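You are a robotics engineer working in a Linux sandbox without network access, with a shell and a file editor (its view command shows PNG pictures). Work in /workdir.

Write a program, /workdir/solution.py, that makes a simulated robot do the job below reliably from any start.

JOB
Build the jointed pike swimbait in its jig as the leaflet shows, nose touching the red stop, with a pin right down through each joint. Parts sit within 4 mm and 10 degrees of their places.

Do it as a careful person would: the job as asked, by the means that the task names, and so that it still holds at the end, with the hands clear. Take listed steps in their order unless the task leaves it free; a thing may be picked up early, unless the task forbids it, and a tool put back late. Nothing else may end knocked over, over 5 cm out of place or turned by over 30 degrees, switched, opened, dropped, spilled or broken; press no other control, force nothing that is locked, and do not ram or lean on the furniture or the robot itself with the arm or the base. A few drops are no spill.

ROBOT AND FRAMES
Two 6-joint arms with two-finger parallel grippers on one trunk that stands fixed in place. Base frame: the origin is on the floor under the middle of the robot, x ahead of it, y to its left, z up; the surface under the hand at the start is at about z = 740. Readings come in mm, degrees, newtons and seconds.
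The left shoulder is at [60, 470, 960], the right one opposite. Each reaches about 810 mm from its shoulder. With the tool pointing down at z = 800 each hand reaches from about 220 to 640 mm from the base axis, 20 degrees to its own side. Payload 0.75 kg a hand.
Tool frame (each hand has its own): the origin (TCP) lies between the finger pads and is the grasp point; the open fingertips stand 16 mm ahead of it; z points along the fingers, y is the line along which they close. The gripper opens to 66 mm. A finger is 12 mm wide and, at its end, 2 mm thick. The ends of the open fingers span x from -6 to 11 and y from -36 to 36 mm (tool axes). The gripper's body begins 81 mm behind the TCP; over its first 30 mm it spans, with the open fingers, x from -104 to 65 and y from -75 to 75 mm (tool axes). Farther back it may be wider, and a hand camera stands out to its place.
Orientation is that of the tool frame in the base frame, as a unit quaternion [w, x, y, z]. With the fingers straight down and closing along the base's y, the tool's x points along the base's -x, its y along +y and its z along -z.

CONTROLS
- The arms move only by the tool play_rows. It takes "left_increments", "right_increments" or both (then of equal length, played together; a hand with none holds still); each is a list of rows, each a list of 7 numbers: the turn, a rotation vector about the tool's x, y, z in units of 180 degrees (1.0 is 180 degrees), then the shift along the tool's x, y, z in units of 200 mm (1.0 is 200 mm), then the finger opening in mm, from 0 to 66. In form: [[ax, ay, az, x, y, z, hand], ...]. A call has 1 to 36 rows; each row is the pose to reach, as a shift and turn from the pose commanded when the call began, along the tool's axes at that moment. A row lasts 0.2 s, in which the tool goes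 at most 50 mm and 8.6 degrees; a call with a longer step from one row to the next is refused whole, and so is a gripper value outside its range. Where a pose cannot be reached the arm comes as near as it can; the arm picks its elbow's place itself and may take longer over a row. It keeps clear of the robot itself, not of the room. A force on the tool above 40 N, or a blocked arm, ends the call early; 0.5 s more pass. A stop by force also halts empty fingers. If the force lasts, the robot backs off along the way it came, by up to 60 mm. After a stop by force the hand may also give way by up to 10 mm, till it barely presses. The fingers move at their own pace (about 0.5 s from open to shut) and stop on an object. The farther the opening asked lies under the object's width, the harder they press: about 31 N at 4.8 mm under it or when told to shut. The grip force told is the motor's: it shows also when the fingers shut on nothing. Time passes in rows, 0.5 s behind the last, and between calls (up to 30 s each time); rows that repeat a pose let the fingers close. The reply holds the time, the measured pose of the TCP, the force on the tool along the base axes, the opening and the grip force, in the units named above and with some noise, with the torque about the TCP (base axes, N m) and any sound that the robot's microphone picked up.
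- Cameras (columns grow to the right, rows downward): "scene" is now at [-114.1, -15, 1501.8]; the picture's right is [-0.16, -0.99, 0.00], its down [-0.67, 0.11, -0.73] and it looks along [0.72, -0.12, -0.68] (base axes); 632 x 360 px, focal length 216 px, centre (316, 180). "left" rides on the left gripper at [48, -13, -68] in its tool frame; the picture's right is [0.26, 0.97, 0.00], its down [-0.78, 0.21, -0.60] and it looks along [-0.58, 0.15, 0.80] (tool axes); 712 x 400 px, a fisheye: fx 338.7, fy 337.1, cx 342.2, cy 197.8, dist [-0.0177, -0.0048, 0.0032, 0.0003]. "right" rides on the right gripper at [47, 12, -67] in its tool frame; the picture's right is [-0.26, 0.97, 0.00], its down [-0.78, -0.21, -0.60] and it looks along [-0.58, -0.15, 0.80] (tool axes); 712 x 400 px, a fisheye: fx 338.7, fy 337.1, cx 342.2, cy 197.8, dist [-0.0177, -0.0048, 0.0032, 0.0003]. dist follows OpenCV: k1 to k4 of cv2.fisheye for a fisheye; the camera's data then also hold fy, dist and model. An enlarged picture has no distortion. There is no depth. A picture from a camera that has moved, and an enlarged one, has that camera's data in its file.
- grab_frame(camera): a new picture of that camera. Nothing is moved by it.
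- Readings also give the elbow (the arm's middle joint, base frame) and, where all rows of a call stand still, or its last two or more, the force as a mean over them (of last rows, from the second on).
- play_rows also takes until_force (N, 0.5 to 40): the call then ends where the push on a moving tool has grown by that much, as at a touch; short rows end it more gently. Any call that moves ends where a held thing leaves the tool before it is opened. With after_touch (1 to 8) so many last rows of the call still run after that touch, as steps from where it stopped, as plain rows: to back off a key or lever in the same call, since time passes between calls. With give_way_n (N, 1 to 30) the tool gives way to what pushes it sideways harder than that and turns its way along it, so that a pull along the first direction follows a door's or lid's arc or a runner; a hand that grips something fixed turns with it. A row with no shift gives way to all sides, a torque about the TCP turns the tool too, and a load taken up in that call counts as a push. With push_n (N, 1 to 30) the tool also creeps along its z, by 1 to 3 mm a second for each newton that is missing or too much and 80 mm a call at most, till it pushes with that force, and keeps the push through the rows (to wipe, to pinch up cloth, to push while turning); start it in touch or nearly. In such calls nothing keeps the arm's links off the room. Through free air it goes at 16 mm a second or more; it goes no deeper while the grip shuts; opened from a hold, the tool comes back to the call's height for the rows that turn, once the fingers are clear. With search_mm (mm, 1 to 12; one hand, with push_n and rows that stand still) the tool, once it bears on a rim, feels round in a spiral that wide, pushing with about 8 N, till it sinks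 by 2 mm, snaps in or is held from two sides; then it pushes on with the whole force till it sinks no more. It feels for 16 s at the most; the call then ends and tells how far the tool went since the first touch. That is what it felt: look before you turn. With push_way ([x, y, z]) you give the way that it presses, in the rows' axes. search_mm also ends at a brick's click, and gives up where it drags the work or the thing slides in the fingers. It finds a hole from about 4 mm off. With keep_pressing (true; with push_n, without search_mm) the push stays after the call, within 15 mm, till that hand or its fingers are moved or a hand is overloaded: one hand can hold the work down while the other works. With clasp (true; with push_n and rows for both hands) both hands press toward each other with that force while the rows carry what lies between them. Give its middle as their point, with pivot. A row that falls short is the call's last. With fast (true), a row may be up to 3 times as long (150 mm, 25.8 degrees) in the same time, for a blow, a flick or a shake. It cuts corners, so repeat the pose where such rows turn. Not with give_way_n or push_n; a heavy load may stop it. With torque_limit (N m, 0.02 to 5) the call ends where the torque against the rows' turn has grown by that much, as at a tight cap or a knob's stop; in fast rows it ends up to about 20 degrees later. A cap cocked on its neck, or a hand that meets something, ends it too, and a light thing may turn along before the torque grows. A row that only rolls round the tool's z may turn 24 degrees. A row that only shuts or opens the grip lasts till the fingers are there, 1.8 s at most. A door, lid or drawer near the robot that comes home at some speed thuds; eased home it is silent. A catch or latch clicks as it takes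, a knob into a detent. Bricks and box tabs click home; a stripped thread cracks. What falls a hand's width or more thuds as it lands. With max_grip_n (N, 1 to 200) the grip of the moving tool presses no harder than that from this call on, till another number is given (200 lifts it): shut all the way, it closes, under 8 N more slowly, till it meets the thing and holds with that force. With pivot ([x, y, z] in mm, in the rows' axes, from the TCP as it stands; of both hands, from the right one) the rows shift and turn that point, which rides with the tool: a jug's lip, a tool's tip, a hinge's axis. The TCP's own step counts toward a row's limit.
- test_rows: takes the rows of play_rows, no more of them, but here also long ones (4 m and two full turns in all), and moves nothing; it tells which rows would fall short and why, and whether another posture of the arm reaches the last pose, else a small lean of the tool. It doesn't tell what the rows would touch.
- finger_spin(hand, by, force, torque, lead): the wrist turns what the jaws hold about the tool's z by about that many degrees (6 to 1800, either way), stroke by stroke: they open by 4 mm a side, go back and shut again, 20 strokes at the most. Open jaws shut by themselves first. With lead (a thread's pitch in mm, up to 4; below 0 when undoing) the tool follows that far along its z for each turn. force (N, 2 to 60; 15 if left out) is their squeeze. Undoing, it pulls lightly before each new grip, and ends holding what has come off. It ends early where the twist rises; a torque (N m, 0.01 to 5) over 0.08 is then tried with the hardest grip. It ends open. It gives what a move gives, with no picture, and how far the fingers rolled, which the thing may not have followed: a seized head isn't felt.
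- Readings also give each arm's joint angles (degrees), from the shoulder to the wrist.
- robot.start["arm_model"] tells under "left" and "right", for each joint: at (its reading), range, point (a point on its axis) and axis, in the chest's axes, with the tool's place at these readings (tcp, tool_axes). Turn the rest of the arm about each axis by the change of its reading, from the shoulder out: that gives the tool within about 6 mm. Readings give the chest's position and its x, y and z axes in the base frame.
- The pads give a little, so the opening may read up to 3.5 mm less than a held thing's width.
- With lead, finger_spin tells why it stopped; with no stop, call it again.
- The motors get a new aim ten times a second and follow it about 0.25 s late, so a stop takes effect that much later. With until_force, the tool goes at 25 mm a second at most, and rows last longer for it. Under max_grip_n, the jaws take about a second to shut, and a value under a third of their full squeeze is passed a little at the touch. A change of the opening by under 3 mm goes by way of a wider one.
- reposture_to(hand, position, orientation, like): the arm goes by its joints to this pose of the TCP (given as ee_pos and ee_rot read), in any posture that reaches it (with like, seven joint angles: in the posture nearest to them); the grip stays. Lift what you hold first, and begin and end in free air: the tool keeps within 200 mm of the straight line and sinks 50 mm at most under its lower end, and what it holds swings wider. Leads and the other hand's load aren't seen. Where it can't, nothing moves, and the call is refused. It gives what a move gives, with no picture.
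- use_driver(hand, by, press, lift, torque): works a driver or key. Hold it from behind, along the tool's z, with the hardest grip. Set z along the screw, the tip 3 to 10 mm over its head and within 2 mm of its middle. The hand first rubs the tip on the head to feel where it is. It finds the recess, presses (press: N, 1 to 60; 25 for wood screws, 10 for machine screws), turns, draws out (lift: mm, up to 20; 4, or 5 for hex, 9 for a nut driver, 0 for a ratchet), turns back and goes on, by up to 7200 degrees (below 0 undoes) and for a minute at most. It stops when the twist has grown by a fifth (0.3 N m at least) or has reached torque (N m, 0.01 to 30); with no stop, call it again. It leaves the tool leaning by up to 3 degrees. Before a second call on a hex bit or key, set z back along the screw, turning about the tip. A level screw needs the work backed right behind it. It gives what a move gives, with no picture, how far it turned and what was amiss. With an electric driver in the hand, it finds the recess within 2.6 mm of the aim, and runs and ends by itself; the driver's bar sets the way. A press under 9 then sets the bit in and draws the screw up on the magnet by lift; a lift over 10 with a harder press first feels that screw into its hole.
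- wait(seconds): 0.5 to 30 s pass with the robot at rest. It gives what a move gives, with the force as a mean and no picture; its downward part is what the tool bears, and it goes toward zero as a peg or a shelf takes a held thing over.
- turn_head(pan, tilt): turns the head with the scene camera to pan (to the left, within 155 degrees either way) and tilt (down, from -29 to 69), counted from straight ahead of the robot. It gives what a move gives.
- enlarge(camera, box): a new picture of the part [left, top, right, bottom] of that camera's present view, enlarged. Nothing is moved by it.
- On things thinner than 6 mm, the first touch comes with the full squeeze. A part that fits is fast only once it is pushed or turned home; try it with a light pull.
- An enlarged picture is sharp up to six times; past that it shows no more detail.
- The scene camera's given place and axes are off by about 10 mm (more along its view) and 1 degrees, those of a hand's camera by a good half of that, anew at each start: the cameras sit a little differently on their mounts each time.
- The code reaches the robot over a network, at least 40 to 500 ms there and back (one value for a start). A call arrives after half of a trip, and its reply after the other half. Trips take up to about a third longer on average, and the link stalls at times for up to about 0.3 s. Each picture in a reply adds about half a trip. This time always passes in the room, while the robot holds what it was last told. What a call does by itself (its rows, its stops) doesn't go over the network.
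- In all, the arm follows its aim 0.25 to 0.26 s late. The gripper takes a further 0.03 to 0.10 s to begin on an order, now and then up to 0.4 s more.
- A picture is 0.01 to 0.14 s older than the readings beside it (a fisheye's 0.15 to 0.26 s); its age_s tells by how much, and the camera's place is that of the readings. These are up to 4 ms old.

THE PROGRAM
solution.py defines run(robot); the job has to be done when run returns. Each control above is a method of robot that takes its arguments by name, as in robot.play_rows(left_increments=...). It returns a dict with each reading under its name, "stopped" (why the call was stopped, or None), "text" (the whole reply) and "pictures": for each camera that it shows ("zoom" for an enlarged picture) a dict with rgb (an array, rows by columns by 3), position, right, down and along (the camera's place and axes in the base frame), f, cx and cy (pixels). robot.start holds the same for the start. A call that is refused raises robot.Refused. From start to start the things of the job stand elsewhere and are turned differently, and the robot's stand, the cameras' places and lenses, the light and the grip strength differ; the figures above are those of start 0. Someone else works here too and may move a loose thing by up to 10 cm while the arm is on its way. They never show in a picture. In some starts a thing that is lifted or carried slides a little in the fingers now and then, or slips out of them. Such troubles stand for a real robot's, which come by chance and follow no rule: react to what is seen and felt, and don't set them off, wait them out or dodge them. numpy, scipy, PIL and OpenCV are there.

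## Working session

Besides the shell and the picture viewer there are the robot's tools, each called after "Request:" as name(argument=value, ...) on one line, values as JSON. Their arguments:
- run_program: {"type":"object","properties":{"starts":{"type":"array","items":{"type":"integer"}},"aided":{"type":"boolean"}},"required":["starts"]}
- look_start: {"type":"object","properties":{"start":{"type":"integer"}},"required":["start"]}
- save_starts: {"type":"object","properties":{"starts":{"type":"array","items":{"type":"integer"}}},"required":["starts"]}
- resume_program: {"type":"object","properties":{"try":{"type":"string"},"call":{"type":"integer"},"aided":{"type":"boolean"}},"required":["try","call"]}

Start 0 reads:
time: 0.0
left_ee_pos: [315.9, 160.6, 1059.9]
left_ee_rot: [-0.007, 0.001, 1.0, 0.009]
left_wrist_force: [0.5, 0.1, 0.4]
left_torque: [-0.01, 0.01, -0.02]
left_width: 66.2
left_grasp_force: 0.0
left_joint angles: [50.4, 9.1, 0.0, 78.4, 0.0, 93.8, 50.2]
left_elbow: [127.4, 388.0, 1246.0]
right_ee_pos: [335.4, -109.7, 1004.5]
right_ee_rot: [-0.007, -0.002, 1.0, -0.009]
right_wrist_force: [-0.3, 0.2, 0.0]
right_torque: [0.02, -0.03, 0.02]
right_width: 66.2
right_grasp_force: 0.1
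right_joint angles: [52.6, 19.9, 0.0, 73.4, 0.0, 87.9, 52.3]
right_elbow: [156.5, -344.5, 1222.9]
chest position: [0.1, 0.1, 959.9]
chest axes: [[1.0, 0.0, 0.0], [0.0, 1.0, 0.0], [0.0, 0.0, 1.0]]
head pan, tilt: [-9.2, 42.8]
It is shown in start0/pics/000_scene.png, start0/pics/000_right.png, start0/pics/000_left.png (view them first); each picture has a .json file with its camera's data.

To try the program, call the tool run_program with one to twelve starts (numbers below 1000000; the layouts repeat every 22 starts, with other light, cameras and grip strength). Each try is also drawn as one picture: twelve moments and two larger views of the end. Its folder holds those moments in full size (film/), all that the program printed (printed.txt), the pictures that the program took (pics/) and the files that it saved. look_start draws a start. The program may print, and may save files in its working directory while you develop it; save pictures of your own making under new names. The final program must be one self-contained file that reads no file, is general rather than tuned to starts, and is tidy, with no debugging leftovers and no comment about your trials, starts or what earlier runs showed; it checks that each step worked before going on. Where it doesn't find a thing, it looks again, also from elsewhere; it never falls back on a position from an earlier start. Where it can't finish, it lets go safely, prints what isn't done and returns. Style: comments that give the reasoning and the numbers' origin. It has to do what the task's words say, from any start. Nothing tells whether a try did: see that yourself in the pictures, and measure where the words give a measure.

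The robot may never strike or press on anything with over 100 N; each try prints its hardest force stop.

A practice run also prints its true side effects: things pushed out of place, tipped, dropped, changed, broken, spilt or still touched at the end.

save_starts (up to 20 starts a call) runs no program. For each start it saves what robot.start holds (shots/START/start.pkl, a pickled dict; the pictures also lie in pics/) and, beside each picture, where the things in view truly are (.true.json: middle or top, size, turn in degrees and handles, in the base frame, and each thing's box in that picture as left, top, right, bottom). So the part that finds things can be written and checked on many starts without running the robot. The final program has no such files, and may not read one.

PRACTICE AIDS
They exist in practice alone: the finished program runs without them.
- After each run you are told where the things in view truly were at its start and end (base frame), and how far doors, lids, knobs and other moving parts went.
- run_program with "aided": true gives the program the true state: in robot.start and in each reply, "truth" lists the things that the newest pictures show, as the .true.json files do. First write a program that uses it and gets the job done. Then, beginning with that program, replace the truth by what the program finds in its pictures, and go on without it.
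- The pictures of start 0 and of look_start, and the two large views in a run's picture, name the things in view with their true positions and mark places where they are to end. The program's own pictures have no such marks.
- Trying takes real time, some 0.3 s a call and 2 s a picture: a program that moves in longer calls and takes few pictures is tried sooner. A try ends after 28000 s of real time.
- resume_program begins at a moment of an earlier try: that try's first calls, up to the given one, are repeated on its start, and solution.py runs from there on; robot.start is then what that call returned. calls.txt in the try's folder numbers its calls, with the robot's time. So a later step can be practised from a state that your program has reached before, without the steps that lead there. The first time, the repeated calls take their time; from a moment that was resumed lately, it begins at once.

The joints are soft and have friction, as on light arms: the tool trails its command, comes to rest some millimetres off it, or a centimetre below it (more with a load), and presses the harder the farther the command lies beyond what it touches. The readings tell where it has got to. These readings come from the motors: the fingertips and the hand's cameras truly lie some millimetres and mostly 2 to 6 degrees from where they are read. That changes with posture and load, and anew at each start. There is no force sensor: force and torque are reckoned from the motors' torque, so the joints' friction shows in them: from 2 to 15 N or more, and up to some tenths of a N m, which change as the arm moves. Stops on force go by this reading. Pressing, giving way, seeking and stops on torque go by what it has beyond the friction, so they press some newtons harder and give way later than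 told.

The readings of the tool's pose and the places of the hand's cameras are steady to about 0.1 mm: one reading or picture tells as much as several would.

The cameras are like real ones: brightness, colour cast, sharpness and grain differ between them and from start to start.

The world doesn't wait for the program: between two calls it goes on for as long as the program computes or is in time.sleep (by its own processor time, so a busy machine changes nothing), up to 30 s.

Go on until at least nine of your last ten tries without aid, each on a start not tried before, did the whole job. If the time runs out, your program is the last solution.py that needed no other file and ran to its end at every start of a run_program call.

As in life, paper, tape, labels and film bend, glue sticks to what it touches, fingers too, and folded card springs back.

```bash
cd /workdir && ls -laR . | head -50 && for f in start0/pics/*.json; do echo $f; cat $f; echo; done; nproc; free -g; python3 --version
```

```text
.:
total 16
drwxr-xr-x  4 agent agent 4096 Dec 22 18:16 .
drwxr-xr-x 22 root  root  4096 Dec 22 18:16 ..
drwxr-xr-x  2 agent agent 4096 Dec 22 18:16 pics
drwxr-xr-x  3 agent agent 4096 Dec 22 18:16 start0

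./pics:
total 8
drwxr-xr-x 2 agent agent 4096 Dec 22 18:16 .
drwxr-xr-x 4 agent agent 4096 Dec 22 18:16 ..

./start0:
total 12
drwxr-xr-x 3 agent agent 4096 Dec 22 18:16 .
drwxr-xr-x 4 agent agent 4096 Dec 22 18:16 ..
drwxr-xr-x 2 agent agent 4096 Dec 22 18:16 pics

./start0/pics:
total 1024
drwxr-xr-x 2 agent agent   4096 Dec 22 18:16 .
drwxr-xr-x 3 agent agent   4096 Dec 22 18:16 ..
-rw-r--r-- 1 agent agent    269 Jan  1  1970 000_left.json
-rw-r--r-- 1 agent agent 367384 Jan  1  1970 000_left.png
-rw-r--r-- 1 agent agent    272 Jan  1  1970 000_right.json
-rw-r--r-- 1 agent agent 354921 Jan  1  1970 000_right.png
-rw-r--r-- 1 agent agent    197 Jan  1  1970 000_scene.json
-rw-r--r-- 1 agent agent 302650 Jan  1  1970 000_scene.png
start0/pics/000_left.json
{"position": [268.5, 146.4, 1128.5], "right": [-0.253, 0.9673, 0.0219], "down": [0.785, 0.192, 0.589], "along": [0.5655, 0.1662, -0.8078], "f": 338.7, "cx": 342.2, "cy": 197.8, "fy": 337.1, "dist": [-0.0177, -0.0048, 0.0032, 0.0003], "model": "fisheye", "age_s": 0.247}
start0/pics/000_right.json
{"position": [289.0, -97.5, 1072.4], "right": [0.253, 0.9674, -0.0186], "down": [0.7847, -0.1938, 0.5889], "along": [0.566, -0.1635, -0.808], "f": 338.7, "cx": 342.2, "cy": 197.8, "fy": 337.1, "dist": [-0.0177, -0.0048, 0.0032, 0.0003], "model": "fisheye", "age_s": 0.234}
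start0/pics/000_scene.json
{"position": [-114.1, -15.0, 1501.8], "right": [-0.1591, -0.9873, 0.0], "down": [-0.6712, 0.1082, -0.7333], "along": [0.724, -0.1167, -0.6799], "f": 216.1, "cx": 316.0, "cy": 180.0, "age_s": 0.018}
2
               total        used        free      shared  buff/cache   available
Mem:               3           0           3           0           0           3
Swap:              0           0           0
Python 3.13.15
```

View /workdir/start0/pics/000_scene.png

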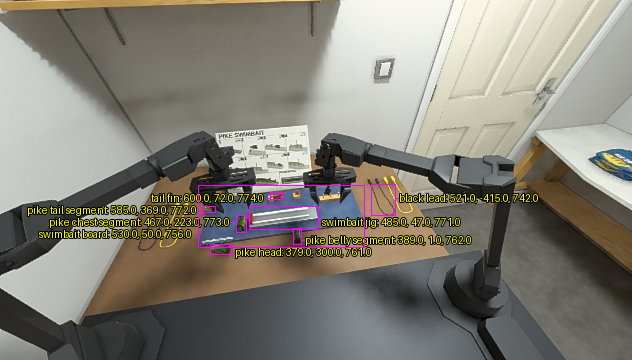

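View /workdir/start0/pics/000_right.png

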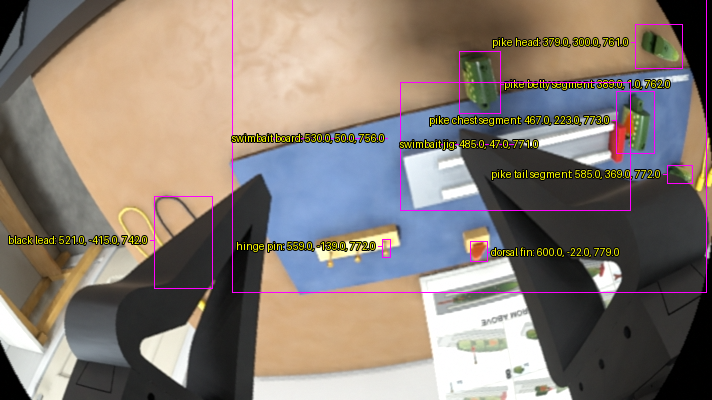

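View /workdir/start0/pics/000_left.png

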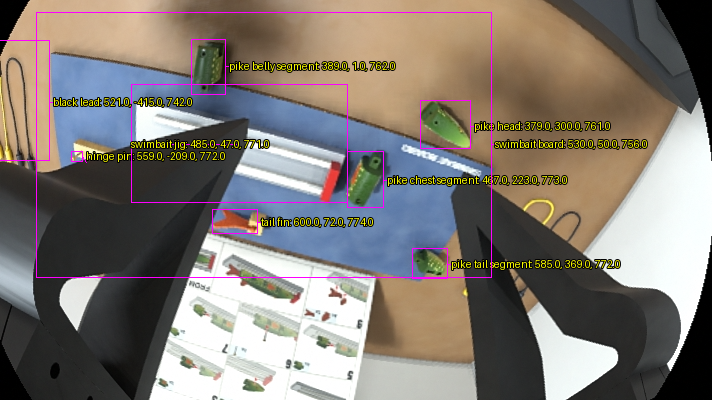

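Request:
save_starts(starts=[0,1,2,3,4,5,6,7,8,9,10,11,12,13,14,15,16,17,18,19])

```text
shots/0: start.pkl, pics/000_scene.true.json, pics/000_right.true.json, pics/000_left.true.json
shots/1: start.pkl, pics/000_scene.true.json, pics/000_right.true.json, pics/000_left.true.json
shots/2: start.pkl, pics/000_scene.true.json, pics/000_right.true.json, pics/000_left.true.json
shots/3: start.pkl, pics/000_scene.true.json, pics/000_right.true.json, pics/000_left.true.json
shots/4: start.pkl, pics/000_scene.true.json, pics/000_right.true.json, pics/000_left.true.json
shots/5: start.pkl, pics/000_scene.true.json, pics/000_right.true.json, pics/000_left.true.json
shots/6: start.pkl, pics/000_scene.true.json, pics/000_right.true.json, pics/000_left.true.json
shots/7: start.pkl, pics/000_scene.true.json, pics/000_right.true.json, pics/000_left.true.json
shots/8: start.pkl, pics/000_scene.true.json, pics/000_right.true.json, pics/000_left.true.json
shots/9: start.pkl, pics/000_scene.true.json, pics/000_right.true.json, pics/000_left.true.json
shots/10: start.pkl, pics/000_scene.true.json, pics/000_right.true.json, pics/000_left.true.json
shots/11: start.pkl, pics/000_scene.true.json, pics/000_right.true.json, pics/000_left.true.json
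shots/12: start.pkl, pics/000_scene.true.json, pics/000_right.true.json, pics/000_left.true.json
shots/13: start.pkl, pics/000_scene.true.json, pics/000_right.true.json, pics/000_left.true.json
shots/14: start.pkl, pics/000_scene.true.json, pics/000_right.true.json, pics/000_left.true.json
shots/15: start.pkl, pics/000_scene.true.json, pics/000_right.true.json, pics/000_left.true.json
shots/16: start.pkl, pics/000_scene.true.json, pics/000_right.true.json, pics/000_left.true.json
shots/17: start.pkl, pics/000_scene.true.json, pics/000_right.true.json, pics/000_left.true.json
shots/18: start.pkl, pics/000_scene.true.json, pics/000_right.true.json, pics/000_left.true.json
shots/19: start.pkl, pics/000_scene.true.json, pics/000_right.true.json, pics/000_left.true.json
```

```bash
cd /workdir && cat > solution.py <<'EOF'
import numpy as np
from PIL import Image
def run(robot):
    print({k:(v if k not in ('pictures',) else None) for k,v in robot.start.items()})
    r = robot.enlarge(camera="scene", box=[205,115,325,195])
    print(r['text'])
    r = robot.enlarge(camera="scene", box=[190,170,370,260])
    print(r['text'])
    r = robot.enlarge(camera="left", box=[140,220,400,400])
    print(r['text'])
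    print({k:(v if k!='rgb' else v.shape) for k,v in r['pictures']['zoom'].items()})
EOF
```

```text
(no output)
```

Request:
run_program(starts=[0], aided=true)

```text
start 0: the program ran to its end; ended at 1 s after 3 calls; force stops 0; side effects: none; picture: runs/002_start0/film.png
truly, at the start (base frame, mm): pike head middle [379.0, 300.0, 761.0], turned -109.0 degrees; pike chest segment middle [467.0, 223.0, 773.0], turned -5.0 degrees; pike belly segment middle [389.0, 1.0, 762.0], turned -178.0 degrees; pike tail segment middle [585.0, 369.0, 772.0], turned 75.0 degrees; hinge pin middle [559.0, -139.0, 772.0], turned -90.0 degrees; hinge pin middle [559.0, -209.0, 772.0], turned -90.0 degrees; tail fin middle [600.0, 72.0, 774.0], turned -90.0 degrees; dorsal fin middle [600.0, -22.0, 779.0], turned -90.0 degrees; swimbait jig middle [485.0, 47.0, 771.0], turned -90.0 degrees; swimbait board middle [530.0, 50.0, 756.0], turned -90.0 degrees; black lead middle [521.0, -415.0, 742.0]
truly, at the end (base frame, mm): pike head middle [379.0, 300.0, 761.0], turned -109.0 degrees; pike chest segment middle [467.0, 223.0, 773.0], turned -5.0 degrees; pike belly segment middle [389.0, 1.0, 762.0], turned -178.0 degrees; pike tail segment middle [585.0, 369.0, 772.0], turned 75.0 degrees; hinge pin middle [559.0, -209.0, 772.0], turned -90.0 degrees; tail fin middle [600.0, 72.0, 774.0], turned -90.0 degrees; dorsal fin middle [600.0, -22.0, 779.0], turned -90.0 degrees; swimbait jig middle [485.0, 47.0, 771.0], turned -90.0 degrees; swimbait board middle [530.0, 50.0, 756.0], turned -90.0 degrees; black lead middle [521.0, -415.0, 742.0]
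lt': 3, 'foot_top_z': [751.0, 798.0]}, {'name': 'dorsal fin', 'centre': [600.0, -22.0, 779.0], 'size': [26.0, 4.0, 36.0], 'yaw': -90.0, 'tilt': 0, 'foot_top_z': [761.0, 797.0]}, {'name': 'swimbait jig', 'centre': [485.0, 47.0, 771.0], 'size': [285.0, 70.0, 40.0], 'yaw': -90.0, 'tilt': 0, 'foot_top_z': [751.0, 791.0]}, {'name': 'swimbait board', 'centre': [530.0, 50.0, 756.0], 'size': [680.0, 240.0, 33.0], 'yaw': -90.0, 'tilt': 0, 'foot_top_z': [740.0, 773.0]}, {'name': 'black lead', 'centre': [521.0, -415.0, 742.0], 'corners': [[440.0, -396.0, 742.0], [438.0, -437.0, 742.0], [624.0, -435.0, 747.0], [624.0, -395.0, 747.0]], 'top_z': 747.0}], 'pictures': None, 'arm_model': {'left': {'at': [50.4, 9.11, 0.0, 78.44, 0.0, 93.76, 50.22], 'range': [[-175.0, 175.0], [-104.0, 70.0], [0.0, 0.0], [2.0, 178.0], [-175.0, 175.0], [-105.0, 126.0], [-175.0, 175.0]], 'point': [[60.0, 470.0, -48.0], [60.0, 470.0, 0.0], [60.0, 470.0, 0.0], [127.8, 388.1, 286.8], [255.2, 234.1, 295.3], [318.8, 157.2, 299.6], [317.3, 159.0, 194.9]], 'axis': [[0.0, 0.0, -1.0], [0.7705, 0.6375, 0.0], [0.0, 0.0, 0.0], [0.7705, 0.6375, 0.0], [-0.6369, 0.7698, -0.0427], [0.7705, 0.6375, 0.0001], [0.0146, -0.0177, 0.9997]], 'slides': [False, False, False, False, False, False, False], 'tcp': [316.0, 160.7, 99.9], 'tool_axes': [[-0.9999, 0.0021, 0.0138], [0.0024, 0.9998, 0.0177], [-0.0138, 0.0177, -0.9997]]}, 'right': {'at': [52.59, 19.92, 0.0, 73.42, 0.05, 87.92, 52.33], 'range': [[-175.0, 175.0], [-104.0, 70.0], [0.0, 0.0], [2.0, 178.0], [-175.0, 175.0], [-105.0, 126.0], [-175.0, 175.0]], 'point': [[60.0, -470.0, -48.0], [60.0, -470.0, 0.0], [60.0, -470.0, 0.0], [156.1, -344.3, 261.8], [277.4, -185.7, 250.1], [338.0, -106.4, 244.3], [336.6, -108.2, 139.6]], 'axis': [[0.0, 0.0, 1.0], [-0.7943, 0.6075, 0.0], [0.0, 0.0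, 0.0], [-0.7943, 0.6075, 0.0], [0.6064, 0.793, -0.0582], [-0.7943, 0.6075, 0.0008], [-0.0139, -0.0169, -0.9998]], 'slides': [False, False, False, False, False, False, False], 'tcp': [335.3, -109.8, 44.6], 'tool_axes': [[-0.9999, -0.0036, 0.0132], [-0.0038, 0.9999, -0.0169], [-0.0131, -0.0169, -0.9998]]}}}
4.50 times; it has an f, cx and cy of its own
3.51 times; it has an f, cx and cy of its own
2.07 times; it has an f, cx and cy of its own
{'position': array([ 268.6,  146.3, 1128.4]), 'right': array([-0.253 ,  0.9673,  0.0206]), 'down': array([0.7844, 0.1927, 0.5894]), 'along': array([ 0.5662,  0.1653, -0.8075]), 'f': 701.1, 'cx': 572.5, 'cy': 44.8, 'age_s': 0.224, 'rgb': (712, 712, 3)}
```

```bash
cd /workdir && find runs -type f | head -50; cat runs/002_start0/printed.txt; cat runs/002_start0/calls.txt; cat shots/0/pics/000_scene.true.json
```

```text
runs/002_start0/film/01_0s.png
runs/002_start0/film/06_1s.png
runs/002_start0/film/03_0s.png
runs/002_start0/film/08_1s.png
runs/002_start0/film/11_1s.png
runs/002_start0/film/02_0s.png
runs/002_start0/film/00_0s.png
runs/002_start0/film/04_0s.png
runs/002_start0/film/07_1s.png
runs/002_start0/film/10_1s.png
runs/002_start0/film/05_0s.png
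runs/002_start0/film/09_1s.png
runs/002_start0/calls.txt
runs/002_start0/solution.py
runs/002_start0/printed.txt
runs/002_start0/pics/000_scene.png
runs/002_start0/pics/003_zoom.json
runs/002_start0/pics/000_left.json
runs/002_start0/pics/000_left.png
runs/002_start0/pics/002_zoom.json
runs/002_start0/pics/000_scene.json
runs/002_start0/pics/000_right.png
runs/002_start0/pics/001_zoom.png
runs/002_start0/pics/001_zoom.json
runs/002_start0/pics/003_zoom.png
runs/002_start0/pics/002_zoom.png
runs/002_start0/pics/000_right.json
runs/002_start0/film.png
{'stopped': None, 'text': 'time: 0.0\nleft_ee_pos: [315.9, 160.6, 1059.9]\nleft_ee_rot: [-0.007, 0.001, 1.0, 0.009]\nleft_wrist_force: [0.5, 0.1, 0.4]\nleft_torque: [-0.01, 0.01, -0.02]\nleft_width: 66.2\nleft_grasp_force: 0.0\nleft_joint angles: [50.4, 9.1, 0.0, 78.4, 0.0, 93.8, 50.2]\nleft_elbow: [127.4, 388.0, 1246.0]\nright_ee_pos: [335.4, -109.7, 1004.5]\nright_ee_rot: [-0.007, -0.002, 1.0, -0.009]\nright_wrist_force: [-0.3, 0.2, 0.0]\nright_torque: [0.02, -0.03, 0.02]\nright_width: 66.2\nright_grasp_force: 0.1\nright_joint angles: [52.6, 19.9, 0.0, 73.4, 0.0, 87.9, 52.3]\nright_elbow: [156.5, -344.5, 1222.9]\nchest position: [0.1, 0.1, 959.9]\nchest axes: [[1.0, 0.0, 0.0], [0.0, 1.0, 0.0], [0.0, 0.0, 1.0]]\nhead pan, tilt: [-9.2, 42.8]', 'time': 0.0, 'left_ee_pos': [315.9, 160.6, 1059.9], 'left_ee_rot': [-0.007, 0.001, 1.0, 0.009], 'left_wrist_force': [0.5, 0.1, 0.4], 'left_torque': [-0.01, 0.01, -0.02], 'left_width': 66.2, 'left_grasp_force': 0.0, 'left_joint angles': [50.4, 9.1, 0.0, 78.4, 0.0, 93.8, 50.2], 'left_elbow': [127.4, 388.0, 1246.0], 'right_ee_pos': [335.4, -109.7, 1004.5], 'right_ee_rot': [-0.007, -0.002, 1.0, -0.009], 'right_wrist_force': [-0.3, 0.2, 0.0], 'right_torque': [0.02, -0.03, 0.02], 'right_width':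 66.2, 'right_grasp_force': 0.1, 'right_joint angles': [52.6, 19.9, 0.0, 73.4, 0.0, 87.9, 52.3], 'right_elbow': [156.5, -344.5, 1222.9], 'chest position': [0.1, 0.1, 959.9], 'chest axes': [[1.0, 0.0, 0.0], [0.0, 1.0, 0.0], [0.0, 0.0, 1.0]], 'head pan, tilt': [-9.2, 42.8], 'truth': [{'name': 'pike head', 'centre': [379.0, 300.0, 761.0], 'size': [74.0, 27.0, 42.0], 'yaw': -109.0, 'tilt': 0, 'foot_top_z': [740.0, 782.0]}, {'name': 'pike chest segment', 'centre': [467.0, 223.0, 773.0], 'size': [62.0, 28.0, 45.0], 'yaw': -5.0, 'tilt': 0, 'foot_top_z': [751.0, 796.0]}, {'name': 'pike belly segment', 'centre': [389.0, 1.0, 762.0], 'size': [57.0, 28.0, 45.0], 'yaw': -178.0, 'tilt': 0, 'foot_top_z': [740.0, 785.0]}, {'name': 'pike tail segment', 'centre': [585.0, 369.0, 772.0], 'size': [56.0, 25.0, 42.0], 'yaw': 75.0, 'tilt': 0, 'foot_top_z': [751.0, 793.0]}, {'name': 'hinge pin', 'centre': [559.0, -139.0, 772.0], 'size': [8.0, 8.0, 42.0], 'yaw': -90.0, 'tilt': 3, 'foot_top_z': [751.0, 794.0]}, {'name': 'hinge pin', 'centre': [559.0, -209.0, 772.0], 'size': [8.0, 8.0, 42.0], 'yaw': -90.0, 'tilt': 3, 'foot_top_z': [751.0, 794.0]}, {'name': 'tail fin', 'centre': [600.0, 72.0, 774.0], 'size': [62.0, 7.0, 44.0], 'yaw': -90.0, 'tilt': 3, 'foot_top_z': [751.0, 798.0]}, {'name': 'dorsal fin', 'centre': [600.0, -22.0, 779.0], 'size': [26.0, 4.0, 36.0], 'yaw': -90.0, 'tilt': 0, 'foot_top_z': [761.0, 797.0]}, {'name': 'swimbait jig', 'centre': [485.0, 47.0, 771.0], 'size': [285.0, 70.0, 40.0], 'yaw': -90.0, 'tilt': 0, 'foot_top_z': [751.0, 791.0]}, {'name': 'swimbait board', 'centre': [530.0, 50.0, 756.0], 'size': [680.0, 240.0, 33.0], 'yaw': -90.0, 'tilt': 0, 'foot_top_z': [740.0, 773.0]}, {'name': 'black lead', 'centre': [521.0, -415.0, 742.0], 'corners': [[440.0, -396.0, 742.0], [438.0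, -437.0, 742.0], [624.0, -435.0, 747.0], [624.0, -395.0, 747.0]], 'top_z': 747.0}], 'pictures': None, 'arm_model': {'left': {'at': [50.4, 9.11, 0.0, 78.44, 0.0, 93.76, 50.22], 'range': [[-175.0, 175.0], [-104.0, 70.0], [0.0, 0.0], [2.0, 178.0], [-175.0, 175.0], [-105.0, 126.0], [-175.0, 175.0]], 'point': [[60.0, 470.0, -48.0], [60.0, 470.0, 0.0], [60.0, 470.0, 0.0], [127.8, 388.1, 286.8], [255.2, 234.1, 295.3], [318.8, 157.2, 299.6], [317.3, 159.0, 194.9]], 'axis': [[0.0, 0.0, -1.0], [0.7705, 0.6375, 0.0], [0.0, 0.0, 0.0], [0.7705, 0.6375, 0.0], [-0.6369, 0.7698, -0.0427], [0.7705, 0.6375, 0.0001], [0.0146, -0.0177, 0.9997]], 'slides': [False, False, False, False, False, False, False], 'tcp': [316.0, 160.7, 99.9], 'tool_axes': [[-0.9999, 0.0021, 0.0138], [0.0024, 0.9998, 0.0177], [-0.0138, 0.0177, -0.9997]]}, 'right': {'at': [52.59, 19.92, 0.0, 73.42, 0.05, 87.92, 52.33], 'range': [[-175.0, 175.0], [-104.0, 70.0], [0.0, 0.0], [2.0, 178.0], [-175.0, 175.0], [-105.0, 126.0], [-175.0, 175.0]], 'point': [[60.0, -470.0, -48.0], [60.0, -470.0, 0.0], [60.0, -470.0, 0.0], [156.1, -344.3, 261.8], [277.4, -185.7, 250.1], [338.0, -106.4, 244.3], [336.6, -108.2, 139.6]], 'axis': [[0.0, 0.0, 1.0], [-0.7943, 0.6075, 0.0], [0.0, 0.0, 0.0], [-0.7943, 0.6075, 0.0], [0.6064, 0.793, -0.0582], [-0.7943, 0.6075, 0.0008], [-0.0139, -0.0169, -0.9998]], 'slides': [False, False, False, False, False, False, False], 'tcp': [335.3, -109.8, 44.6], 'tool_axes': [[-0.9999, -0.0036, 0.0132], [-0.0038, 0.9999, -0.0169], [-0.0131, -0.0169, -0.9998]]}}}
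4.50 times; it has an f, cx and cy of its own
3.51 times; it has an f, cx and cy of its own
2.07 times; it has an f, cx and cy of its own
{'position': array([ 268.6,  146.3, 1128.4]), 'right': array([-0.253 ,  0.9673,  0.0206]), 'down': array([0.7844, 0.1927, 0.5894]), 'along': array([ 0.5662,  0.1653, -0.8075]), 'f': 701.1, 'cx': 572.5, 'cy': 44.8, 'age_s': 0.224, 'rgb': (712, 712, 3)}
1 0.1 s enlarge
2 0.5 s enlarge
3 0.9 s enlarge
{"time_s": 0.0, "things": [{"name": "pike head", "centre": [379.0, 300.0, 761.0], "size": [74.0, 27.0, 42.0], "yaw": -109.0, "tilt": 0, "foot_top_z": [740.0, 782.0], "box": [210, 244, 231, 254]}, {"name": "pike chest segment", "centre": [467.0, 223.0, 773.0], "size": [62.0, 28.0, 45.0], "yaw": -5.0, "tilt": 0, "foot_top_z": [751.0, 796.0], "box": [236, 215, 246, 232]}, {"name": "pike belly segment", "centre": [389.0, 1.0, 762.0], "size": [57.0, 28.0, 45.0], "yaw": -178.0, "tilt": 0, "foot_top_z": [740.0, 785.0], "box": [293, 228, 301, 244]}, {"name": "pike tail segment", "centre": [585.0, 369.0, 772.0], "size": [56.0, 25.0, 42.0], "yaw": 75.0, "tilt": 0, "foot_top_z": [751.0, 793.0], "box": [203, 206, 215, 212]}, {"name": "hinge pin", "centre": [559.0, -139.0, 772.0], "size": [8.0, 8.0, 42.0], "yaw": -90.0, "tilt": 3, "foot_top_z": [751.0, 794.0]}, {"name": "hinge pin", "centre": [559.0, -209.0, 772.0], "size": [8.0, 8.0, 42.0], "yaw": -90.0, "tilt": 3, "foot_top_z": [751.0, 794.0]}, {"name": "tail fin", "centre": [600.0, 72.0, 774.0], "size": [62.0, 7.0, 44.0], "yaw": -90.0, "tilt": 3, "foot_top_z": [751.0, 798.0], "box": [270, 192, 283, 199]}, {"name": "dorsal fin", "centre": [600.0, -22.0, 779.0], "size": [26.0, 4.0, 36.0], "yaw": -90.0, "tilt": 0, "foot_top_z": [761.0, 797.0]}, {"name": "swimbait jig", "centre": [485.0, 47.0, 771.0], "size":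 [285.0, 70.0, 40.0], "yaw": -90.0, "tilt": 0, "foot_top_z": [751.0, 791.0], "box": [249, 206, 318, 229]}, {"name": "swimbait board", "centre": [530.0, 50.0, 756.0], "size": [680.0, 240.0, 33.0], "yaw": -90.0, "tilt": 0, "foot_top_z": [740.0, 773.0], "box": [198, 185, 364, 247]}, {"name": "black lead", "centre": [521.0, -415.0, 742.0], "corners": [[440.0, -396.0, 742.0], [438.0, -437.0, 742.0], [624.0, -435.0, 747.0], [624.0, -395.0, 747.0]], "top_z": 747.0, "box": [371, 184, 395, 215]}]}
```

View /workdir/runs/002_start0/film.png

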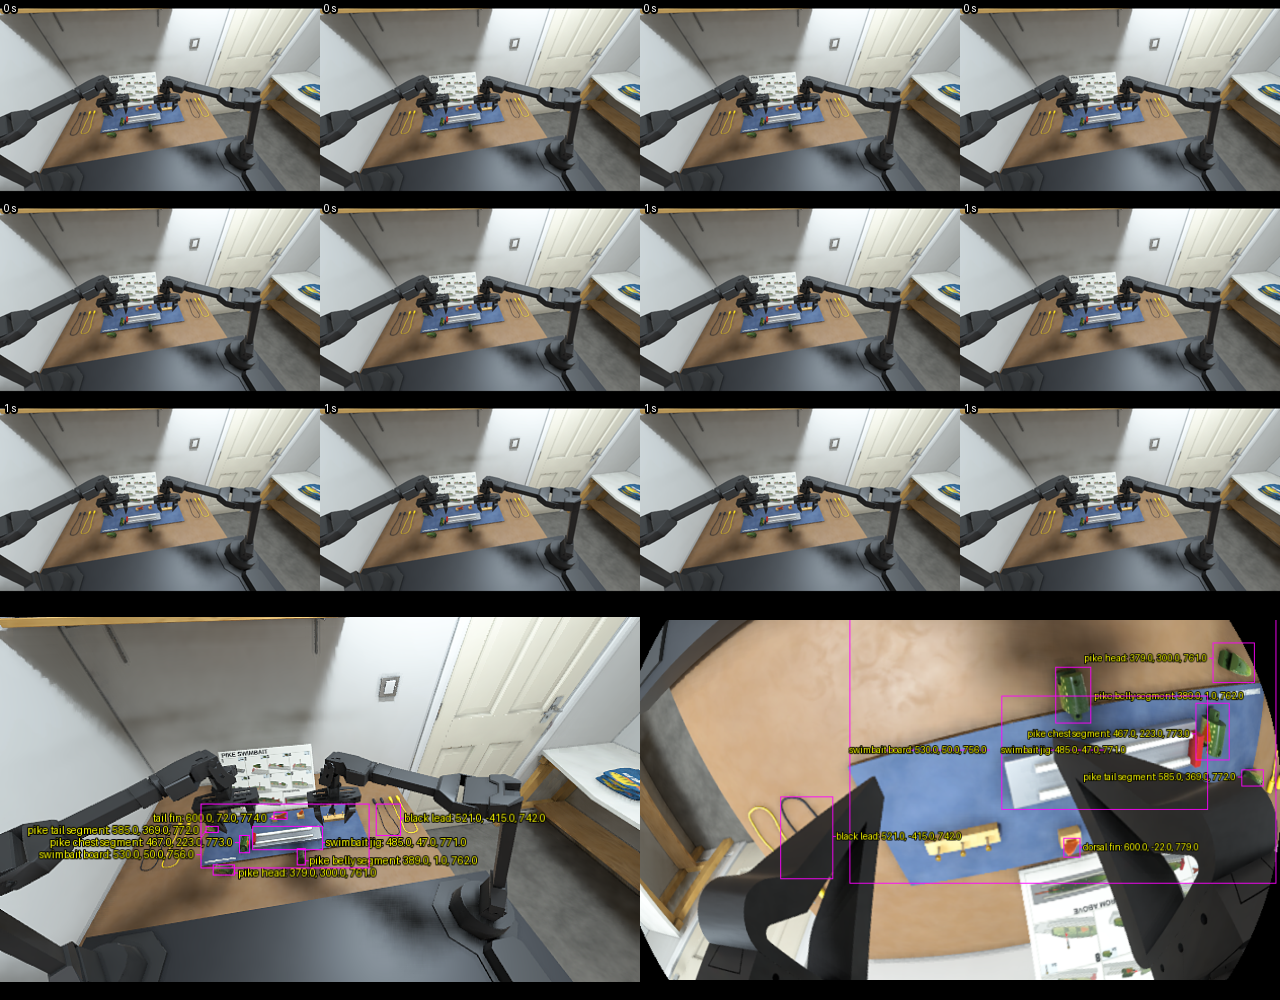

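View /workdir/runs/002_start0/pics/001_zoom.png

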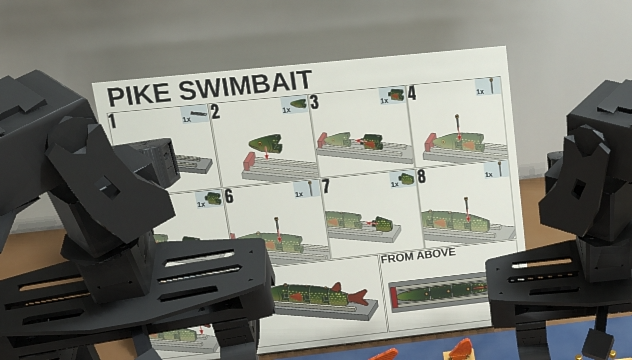

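View /workdir/runs/002_start0/pics/002_zoom.png

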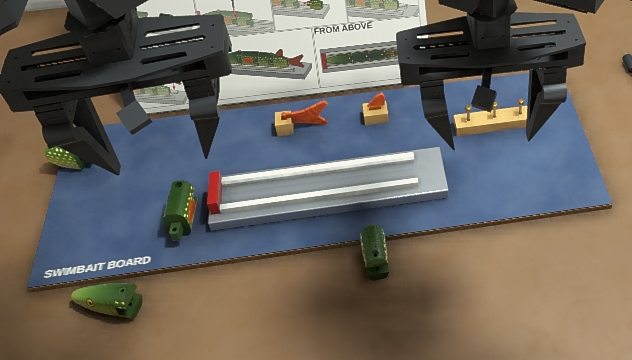

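View /workdir/runs/002_start0/pics/003_zoom.png

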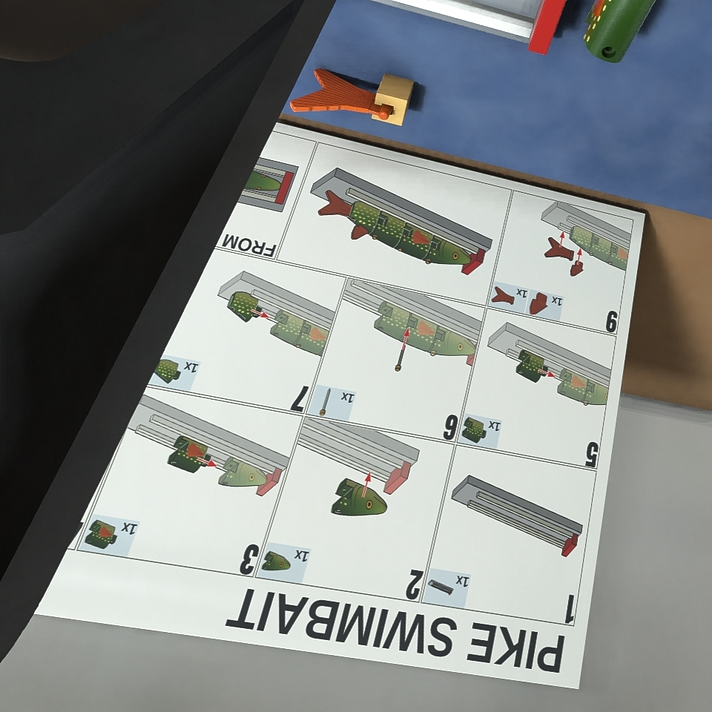

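```bash
cd /workdir && cat > tr.py <<'EOF'
import json,glob,pickle
for s in range(20):
    th={}
    for c in ['scene','left','right']:
        d=json.load(open(f'shots/{s}/pics/000_{c}.true.json'))
        for t in d['things']:
            th[(t['name'],tuple(t['centre']))]=t
    st=pickle.load(open(f'shots/{s}/start.pkl','rb'))
    print('start',s,st['left_ee_pos'],st['right_ee_pos'],st['head pan, tilt'],st['chest position'], st['pictures']['scene']['position'])
    for k,t in sorted(th.items()):
        print('   ',t['name'],t['centre'],t.get('size'),t.get('yaw'),t.get('tilt'),t.get('foot_top_z'))
EOF
python3 tr.py | head -120
```

```text
start 0 [315.9, 160.6, 1059.9] [335.4, -109.7, 1004.5] [-9.2, 42.8] [0.1, 0.1, 959.9] [-114.1  -15.  1501.8]
    black lead [521.0, -415.0, 742.0] None None None None
    dorsal fin [600.0, -22.0, 779.0] [26.0, 4.0, 36.0] -90.0 0 [761.0, 797.0]
    hinge pin [559.0, -209.0, 772.0] [8.0, 8.0, 42.0] -90.0 3 [751.0, 794.0]
    hinge pin [559.0, -139.0, 772.0] [8.0, 8.0, 42.0] -90.0 3 [751.0, 794.0]
    pike belly segment [389.0, 1.0, 762.0] [57.0, 28.0, 45.0] -178.0 0 [740.0, 785.0]
    pike chest segment [467.0, 223.0, 773.0] [62.0, 28.0, 45.0] -5.0 0 [751.0, 796.0]
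    pike head [379.0, 300.0, 761.0] [74.0, 27.0, 42.0] -109.0 0 [740.0, 782.0]
    pike tail segment [585.0, 369.0, 772.0] [56.0, 25.0, 42.0] 75.0 0 [751.0, 793.0]
    swimbait board [530.0, 50.0, 756.0] [680.0, 240.0, 33.0] -90.0 0 [740.0, 773.0]
    swimbait jig [485.0, 47.0, 771.0] [285.0, 70.0, 40.0] -90.0 0 [751.0, 791.0]
    tail fin [600.0, 72.0, 774.0] [62.0, 7.0, 44.0] -90.0 3 [751.0, 798.0]
start 1 [333.7, 116.5, 1037.5] [389.4, -240.4, 1049.1] [24.5, 59.0] [0.1, 0.2, 959.9] [-138.2   31.4 1477.9]
    black lead [521.0, -415.0, 742.0] None None None None
    black plug [646.0, -435.0, 747.0] [15.0, 15.0, 48.0] -90.0 90 [740.0, 755.0]
    black plug [646.0, -395.0, 747.0] [15.0, 15.0, 48.0] -90.0 90 [740.0, 755.0]
    pike belly segment [442.0, -223.0, 773.0] [57.0, 28.0, 45.0] 150.0 0 [751.0, 796.0]
    pike chest segment [609.0, 330.0, 773.0] [62.0, 28.0, 45.0] -9.0 0 [751.0, 796.0]
    pike head [455.0, 333.0, 772.0] [74.0, 27.0, 42.0] -76.0 0 [751.0, 793.0]
    pike tail segment [519.0, 341.0, 772.0] [56.0, 25.0, 42.0] -115.0 0 [751.0, 793.0]
    swimbait board [530.0, 50.0, 756.0] [680.0, 240.0, 33.0] -90.0 0 [740.0, 773.0]
    swimbait jig [485.0, 47.0, 771.0] [285.0, 70.0, 40.0] -90.0 0 [751.0, 791.0]
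    tail fin [600.0, 72.0, 774.0] [62.0, 7.0, 44.0] -90.0 3 [751.0, 798.0]
    yellow lead [520.0, -500.0, 742.0] None None None None
start 2 [374.5, 185.8, 1017.7] [371.1, -190.7, 1015.0] [18.4, 54.4] [0.1, -0.1, 959.9] [-129.6   25.8 1484.2]
    black lead [521.0, -415.0, 742.0] None None None None
    black plug [646.0, -395.0, 747.0] [15.0, 15.0, 48.0] -90.0 90 [740.0, 755.0]
    dorsal fin [600.0, -22.0, 779.0] [26.0, 4.0, 36.0] -90.0 0 [761.0, 797.0]
    hinge pin [559.0, -139.0, 772.0] [8.0, 8.0, 42.0] -90.0 3 [751.0, 794.0]
    pike belly segment [382.0, 155.0, 765.0] [57.0, 28.0, 45.0] -25.0 17 [736.0, 795.0]
    pike chest segment [607.0, 276.0, 773.0] [62.0, 28.0, 45.0] -134.0 0 [751.0, 796.0]
    pike head [588.0, 174.0, 772.0] [74.0, 27.0, 42.0] 177.0 0 [751.0, 793.0]
    pike tail segment [526.0, 433.0, 751.0] [56.0, 25.0, 42.0] 34.0 90 [737.0, 766.0]
    swimbait board [530.0, 50.0, 756.0] [680.0, 240.0, 33.0] -90.0 0 [740.0, 773.0]
    swimbait jig [485.0, 47.0, 771.0] [285.0, 70.0, 40.0] -90.0 0 [751.0, 791.0]
    tail fin [600.0, 72.0, 774.0] [62.0, 7.0, 44.0] -90.0 3 [751.0, 798.0]
    yellow lead [520.0, -500.0, 742.0] None None None None
start 3 [328.3, 131.3, 1016.1] [362.9, -206.8, 1033.8] [-12.0, 55.1] [0.1, 0.0, 960.0] [-128.1  -16.8 1483.1]
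    black lead [521.0, -415.0, 742.0] None None None None
    black plug [646.0, -395.0, 747.0] [15.0, 15.0, 48.0] -90.0 90 [740.0, 755.0]
    dorsal fin [600.0, -22.0, 779.0] [26.0, 4.0, 36.0] -90.0 0 [761.0, 797.0]
    hinge pin [559.0, -209.0, 772.0] [8.0, 8.0, 42.0] -90.0 3 [751.0, 794.0]
    hinge pin [559.0, -174.0, 772.0] [8.0, 8.0, 42.0] -90.0 3 [751.0, 794.0]
    hinge pin [559.0, -139.0, 772.0] [8.0, 8.0, 42.0] -90.0 3 [751.0, 794.0]
    pike belly segment [440.0, -220.0, 773.0] [57.0, 28.0, 45.0] 14.0 0 [751.0, 796.0]
    pike chest segment [484.0, 357.0, 773.0] [62.0, 28.0, 45.0] 95.0 0 [751.0, 796.0]
    pike head [402.0, 339.0, 771.0] [74.0, 27.0, 42.0] 150.0 18 [739.0, 803.0]
    pike tail segment [447.0, 267.0, 772.0] [56.0, 25.0, 42.0] -49.0 0 [751.0, 793.0]
    swimbait board [530.0, 50.0, 756.0] [680.0, 240.0, 33.0] -90.0 0 [740.0, 773.0]
    swimbait jig [485.0, 48.0, 771.0] [285.0, 70.0, 40.0] -90.0 0 [751.0, 791.0]
    tail fin [600.0, 73.0, 774.0] [62.0, 7.0, 44.0] -90.0 3 [751.0, 798.0]
    yellow lead [521.0, -500.0, 742.0] None None None None
start 4 [326.5, 135.1, 1033.2] [334.0, -112.2, 989.3] [7.9, 60.8] [-0.0, 0.2, 960.0] [-134.6   10.  1475.5]
    black lead [521.0, -365.0, 742.0] None None None None
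    dorsal fin [600.0, 28.0, 779.0] [26.0, 4.0, 36.0] -90.0 0 [761.0, 797.0]
    hinge pin [559.0, -159.0, 772.0] [8.0, 8.0, 42.0] -90.0 3 [751.0, 794.0]
    hinge pin [559.0, -124.0, 772.0] [8.0, 8.0, 42.0] -90.0 3 [751.0, 794.0]
    hinge pin [559.0, -89.0, 772.0] [8.0, 8.0, 42.0] -90.0 3 [751.0, 794.0]
    pike belly segment [373.0, 193.0, 762.0] [57.0, 28.0, 45.0] -39.0 0 [740.0, 785.0]
    pike chest segment [562.0, 203.0, 773.0] [62.0, 28.0, 45.0] 66.0 0 [751.0, 796.0]
    pike head [387.0, 75.0, 765.0] [74.0, 27.0, 42.0] -167.0 8 [739.0, 791.0]
    pike tail segment [500.0, 429.0, 772.0] [56.0, 25.0, 42.0] -30.0 0 [751.0, 793.0]
    swimbait board [530.0, 100.0, 756.0] [680.0, 240.0, 33.0] -90.0 0 [740.0, 773.0]
    swimbait jig [485.0, 97.0, 771.0] [285.0, 70.0, 40.0] -90.0 0 [751.0, 791.0]
    tail fin [600.0, 122.0, 774.0] [62.0, 7.0, 44.0] -90.0 3 [751.0, 798.0]
start 5 [338.5, 100.5, 1016.5] [303.8, -181.8, 1071.4] [-3.4, 58.1] [-0.0, 0.0, 960.1] [-130.4   -4.6 1479. ]
    dorsal fin [600.0, -22.0, 779.0] [26.0, 4.0, 36.0] -90.0 0 [761.0, 797.0]
    pike belly segment [625.0, -256.0, 773.0] [57.0, 28.0, 45.0] -64.0 0 [751.0, 796.0]
    pike chest segment [575.0, 177.0, 773.0] [62.0, 28.0, 45.0] -109.0 0 [751.0, 796.0]
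    pike head [530.0, 284.0, 772.0] [74.0, 27.0, 42.0] -102.0 0 [751.0, 793.0]
    pike tail segment [476.0, 426.0, 761.0] [56.0, 25.0, 42.0] -83.0 0 [740.0, 782.0]
    swimbait board [530.0, 50.0, 756.0] [680.0, 240.0, 33.0] -90.0 0 [740.0, 773.0]
    swimbait jig [485.0, 47.0, 771.0] [285.0, 70.0, 40.0] -90.0 0 [751.0, 791.0]
    tail fin [600.0, 72.0, 774.0] [62.0, 7.0, 44.0] -90.0 3 [751.0, 798.0]
start 6 [343.8, 79.4, 1007.1] [403.5, -228.6, 997.8] [0.6, 40.7] [-0.1, 0.0, 959.9] [-1.1090e+02  1.0000e+00  1.5055e+03]
    black lead [521.0, -415.0, 742.0] None None None None
    black plug [646.0, -435.0, 747.0] [15.0, 15.0, 48.0] -90.0 90 [740.0, 755.0]
    black plug [646.0, -395.0, 747.0] [15.0, 15.0, 48.0] -90.0 90 [740.0, 755.0]
    dorsal fin [600.0, -22.0, 779.0] [26.0, 4.0, 36.0] -90.0 0 [761.0, 797.0]
    hinge pin [559.0, -209.0, 772.0] [8.0, 8.0, 42.0] -90.0 3 [751.0, 794.0]
    hinge pin [559.0, -174.0, 772.0] [8.0, 8.0, 42.0] -90.0 3 [751.0, 794.0]
    pike belly segment [550.0, -278.0, 773.0] [57.0, 28.0, 45.0] -83.0 0 [751.0, 796.0]
    pike chest segment [556.0, 302.0, 773.0] [62.0, 28.0, 45.0] -5.0 0 [751.0, 796.0]
    pike head [369.0, 293.0, 752.0] [74.0, 27.0, 42.0] 55.0 92 [735.0, 769.0]
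    pike tail segment [395.0, 129.0, 761.0] [56.0, 25.0, 42.0] 99.0 0 [740.0, 782.0]
    swimbait board [530.0, 50.0, 756.0] [680.0, 240.0, 33.0] -90.0 0 [740.0, 773.0]
    swimbait jig [485.0, 47.0, 771.0] [285.0, 70.0, 40.0] -90.0 0 [751.0, 791.0]
    tail fin [600.0, 72.0, 774.0] [62.0, 7.0, 44.0] -90.0 3 [751.0, 798.0]
    yellow lead [520.0, -500.0, 742.0] None None None None
    yellow plug [648.0, -480.0, 747.0] [15.0, 15.0, 52.0] -90.0 90 [740.0, 755.0]
start 7 [343.1, 84.6, 1027.6] [305.1, -738.7, 1077.6] [-3.7, 42.7] [-0.1, 0.1, 959.9] [-113.    -6.1 1502.1]
    dorsal fin [600.0, -22.0, 779.0] [26.0, 4.0, 36.0] -90.0 0 [761.0, 797.0]
    pike belly segment [629.0, -263.0, 773.0] [57.0, 28.0, 45.0] -1.0 0 [751.0, 796.0]
    pike chest segment [624.0, 370.0, 773.0] [62.0, 28.0, 45.0] -8.0 0 [751.0, 796.0]
    pike head [446.0, 310.0, 772.0] [74.0, 27.0, 42.0] 139.0 0 [751.0, 793.0]
    pike tail segment [382.0, 202.0, 763.0] [56.0, 25.0, 42.0] 11.0 7 [738.0, 787.0]
    swimbait board [530.0, 50.0, 756.0] [680.0, 240.0, 33.0] -90.0 0 [740.0, 773.0]
    swimbait jig [485.0, 47.0, 771.0] [285.0, 70.0, 40.0] -90.0 0 [751.0, 791.0]
    tail fin [600.0, 72.0, 774.0] [62.0, 7.0, 44.0] -90.0 3 [751.0, 798.0]
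start 8 [347.8, 59.0, 964.5] [363.0, -252.7, 1034.7] [10.2, 54.0] [-0.2, -0.0, 960.1] [-126.3   14.5 1484.7]
    black lead [521.0, -465.0, 742.0] None None None None
    black plug [646.0, -445.0, 747.0] [15.0, 15.0, 48.0] -90.0 90 [740.0, 755.0]
    dorsal fin [600.0, -72.0, 779.0] [26.0, 4.0, 36.0] -90.0 0 [761.0, 797.0]
    hinge pin [559.0, -224.0, 772.0] [8.0, 8.0, 42.0] -90.0 3 [751.0, 794.0]
    hinge pin [559.0, -189.0, 772.0] [8.0, 8.0, 42.0] -90.0 3 [751.0, 794.0]
    pike belly segment [385.0, -34.0, 766.0] [57.0, 28.0, 45.0] 5.0 21 [735.0, 797.0]
    pike chest segment [478.0, 366.0, 766.0] [62.0, 28.0, 45.0] -71.0 17 [735.0, 797.0]
    pike head [385.0, 85.0, 761.0] [74.0, 27.0, 42.0] -127.0 0 [740.0, 782.0]
    pike tail segment [625.0, 121.0, 772.0] [56.0, 25.0, 42.0] 125.0 0 [751.0, 793.0]
    swimbait board [530.0, 0.0, 756.0] [680.0, 240.0, 33.0] -90.0 0 [740.0, 773.0]
    swimbait jig [485.0, -3.0, 771.0] [285.0, 70.0, 40.0] -90.0 0 [751.0, 791.0]
    tail fin [600.0, 22.0, 774.0] [62.0, 7.0, 44.0] -90.0 3 [751.0, 798.0]
    yellow lead [520.0, -550.0, 742.0] None None None None
start 9 [346.7, 66.7, 1030.1] [375.3, -269.1, 1057.5] [-2.2, 47.1] [0.2, -0.1, 960.1] [-117.3   -3.4 1495. ]
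    black lead [521.0, -415.0, 742.0] None None None None
    black plug [646.0, -435.0, 747.0] [15.0, 15.0, 48.0] -90.0 90 [740.0, 755.0]
    black plug [646.0, -395.0, 747.0] [15.0, 15.0, 48.0] -90.0 90 [740.0, 755.0]
    dorsal fin [600.0, -22.0, 779.0] [26.0, 4.0, 36.0] -90.0 0 [761.0, 797.0]
    hinge pin [559.0, -174.0, 772.0] [8.0, 8.0, 42.0] -90.0 3 [751.0, 794.0]
    pike belly segment [595.0, -254.0, 773.0] [57.0, 28.0, 45.0] 10.0 0 [751.0, 796.0]Exception ignored on flushing sys.stdout:
BrokenPipeError: [Errno 32] Broken pipe
```

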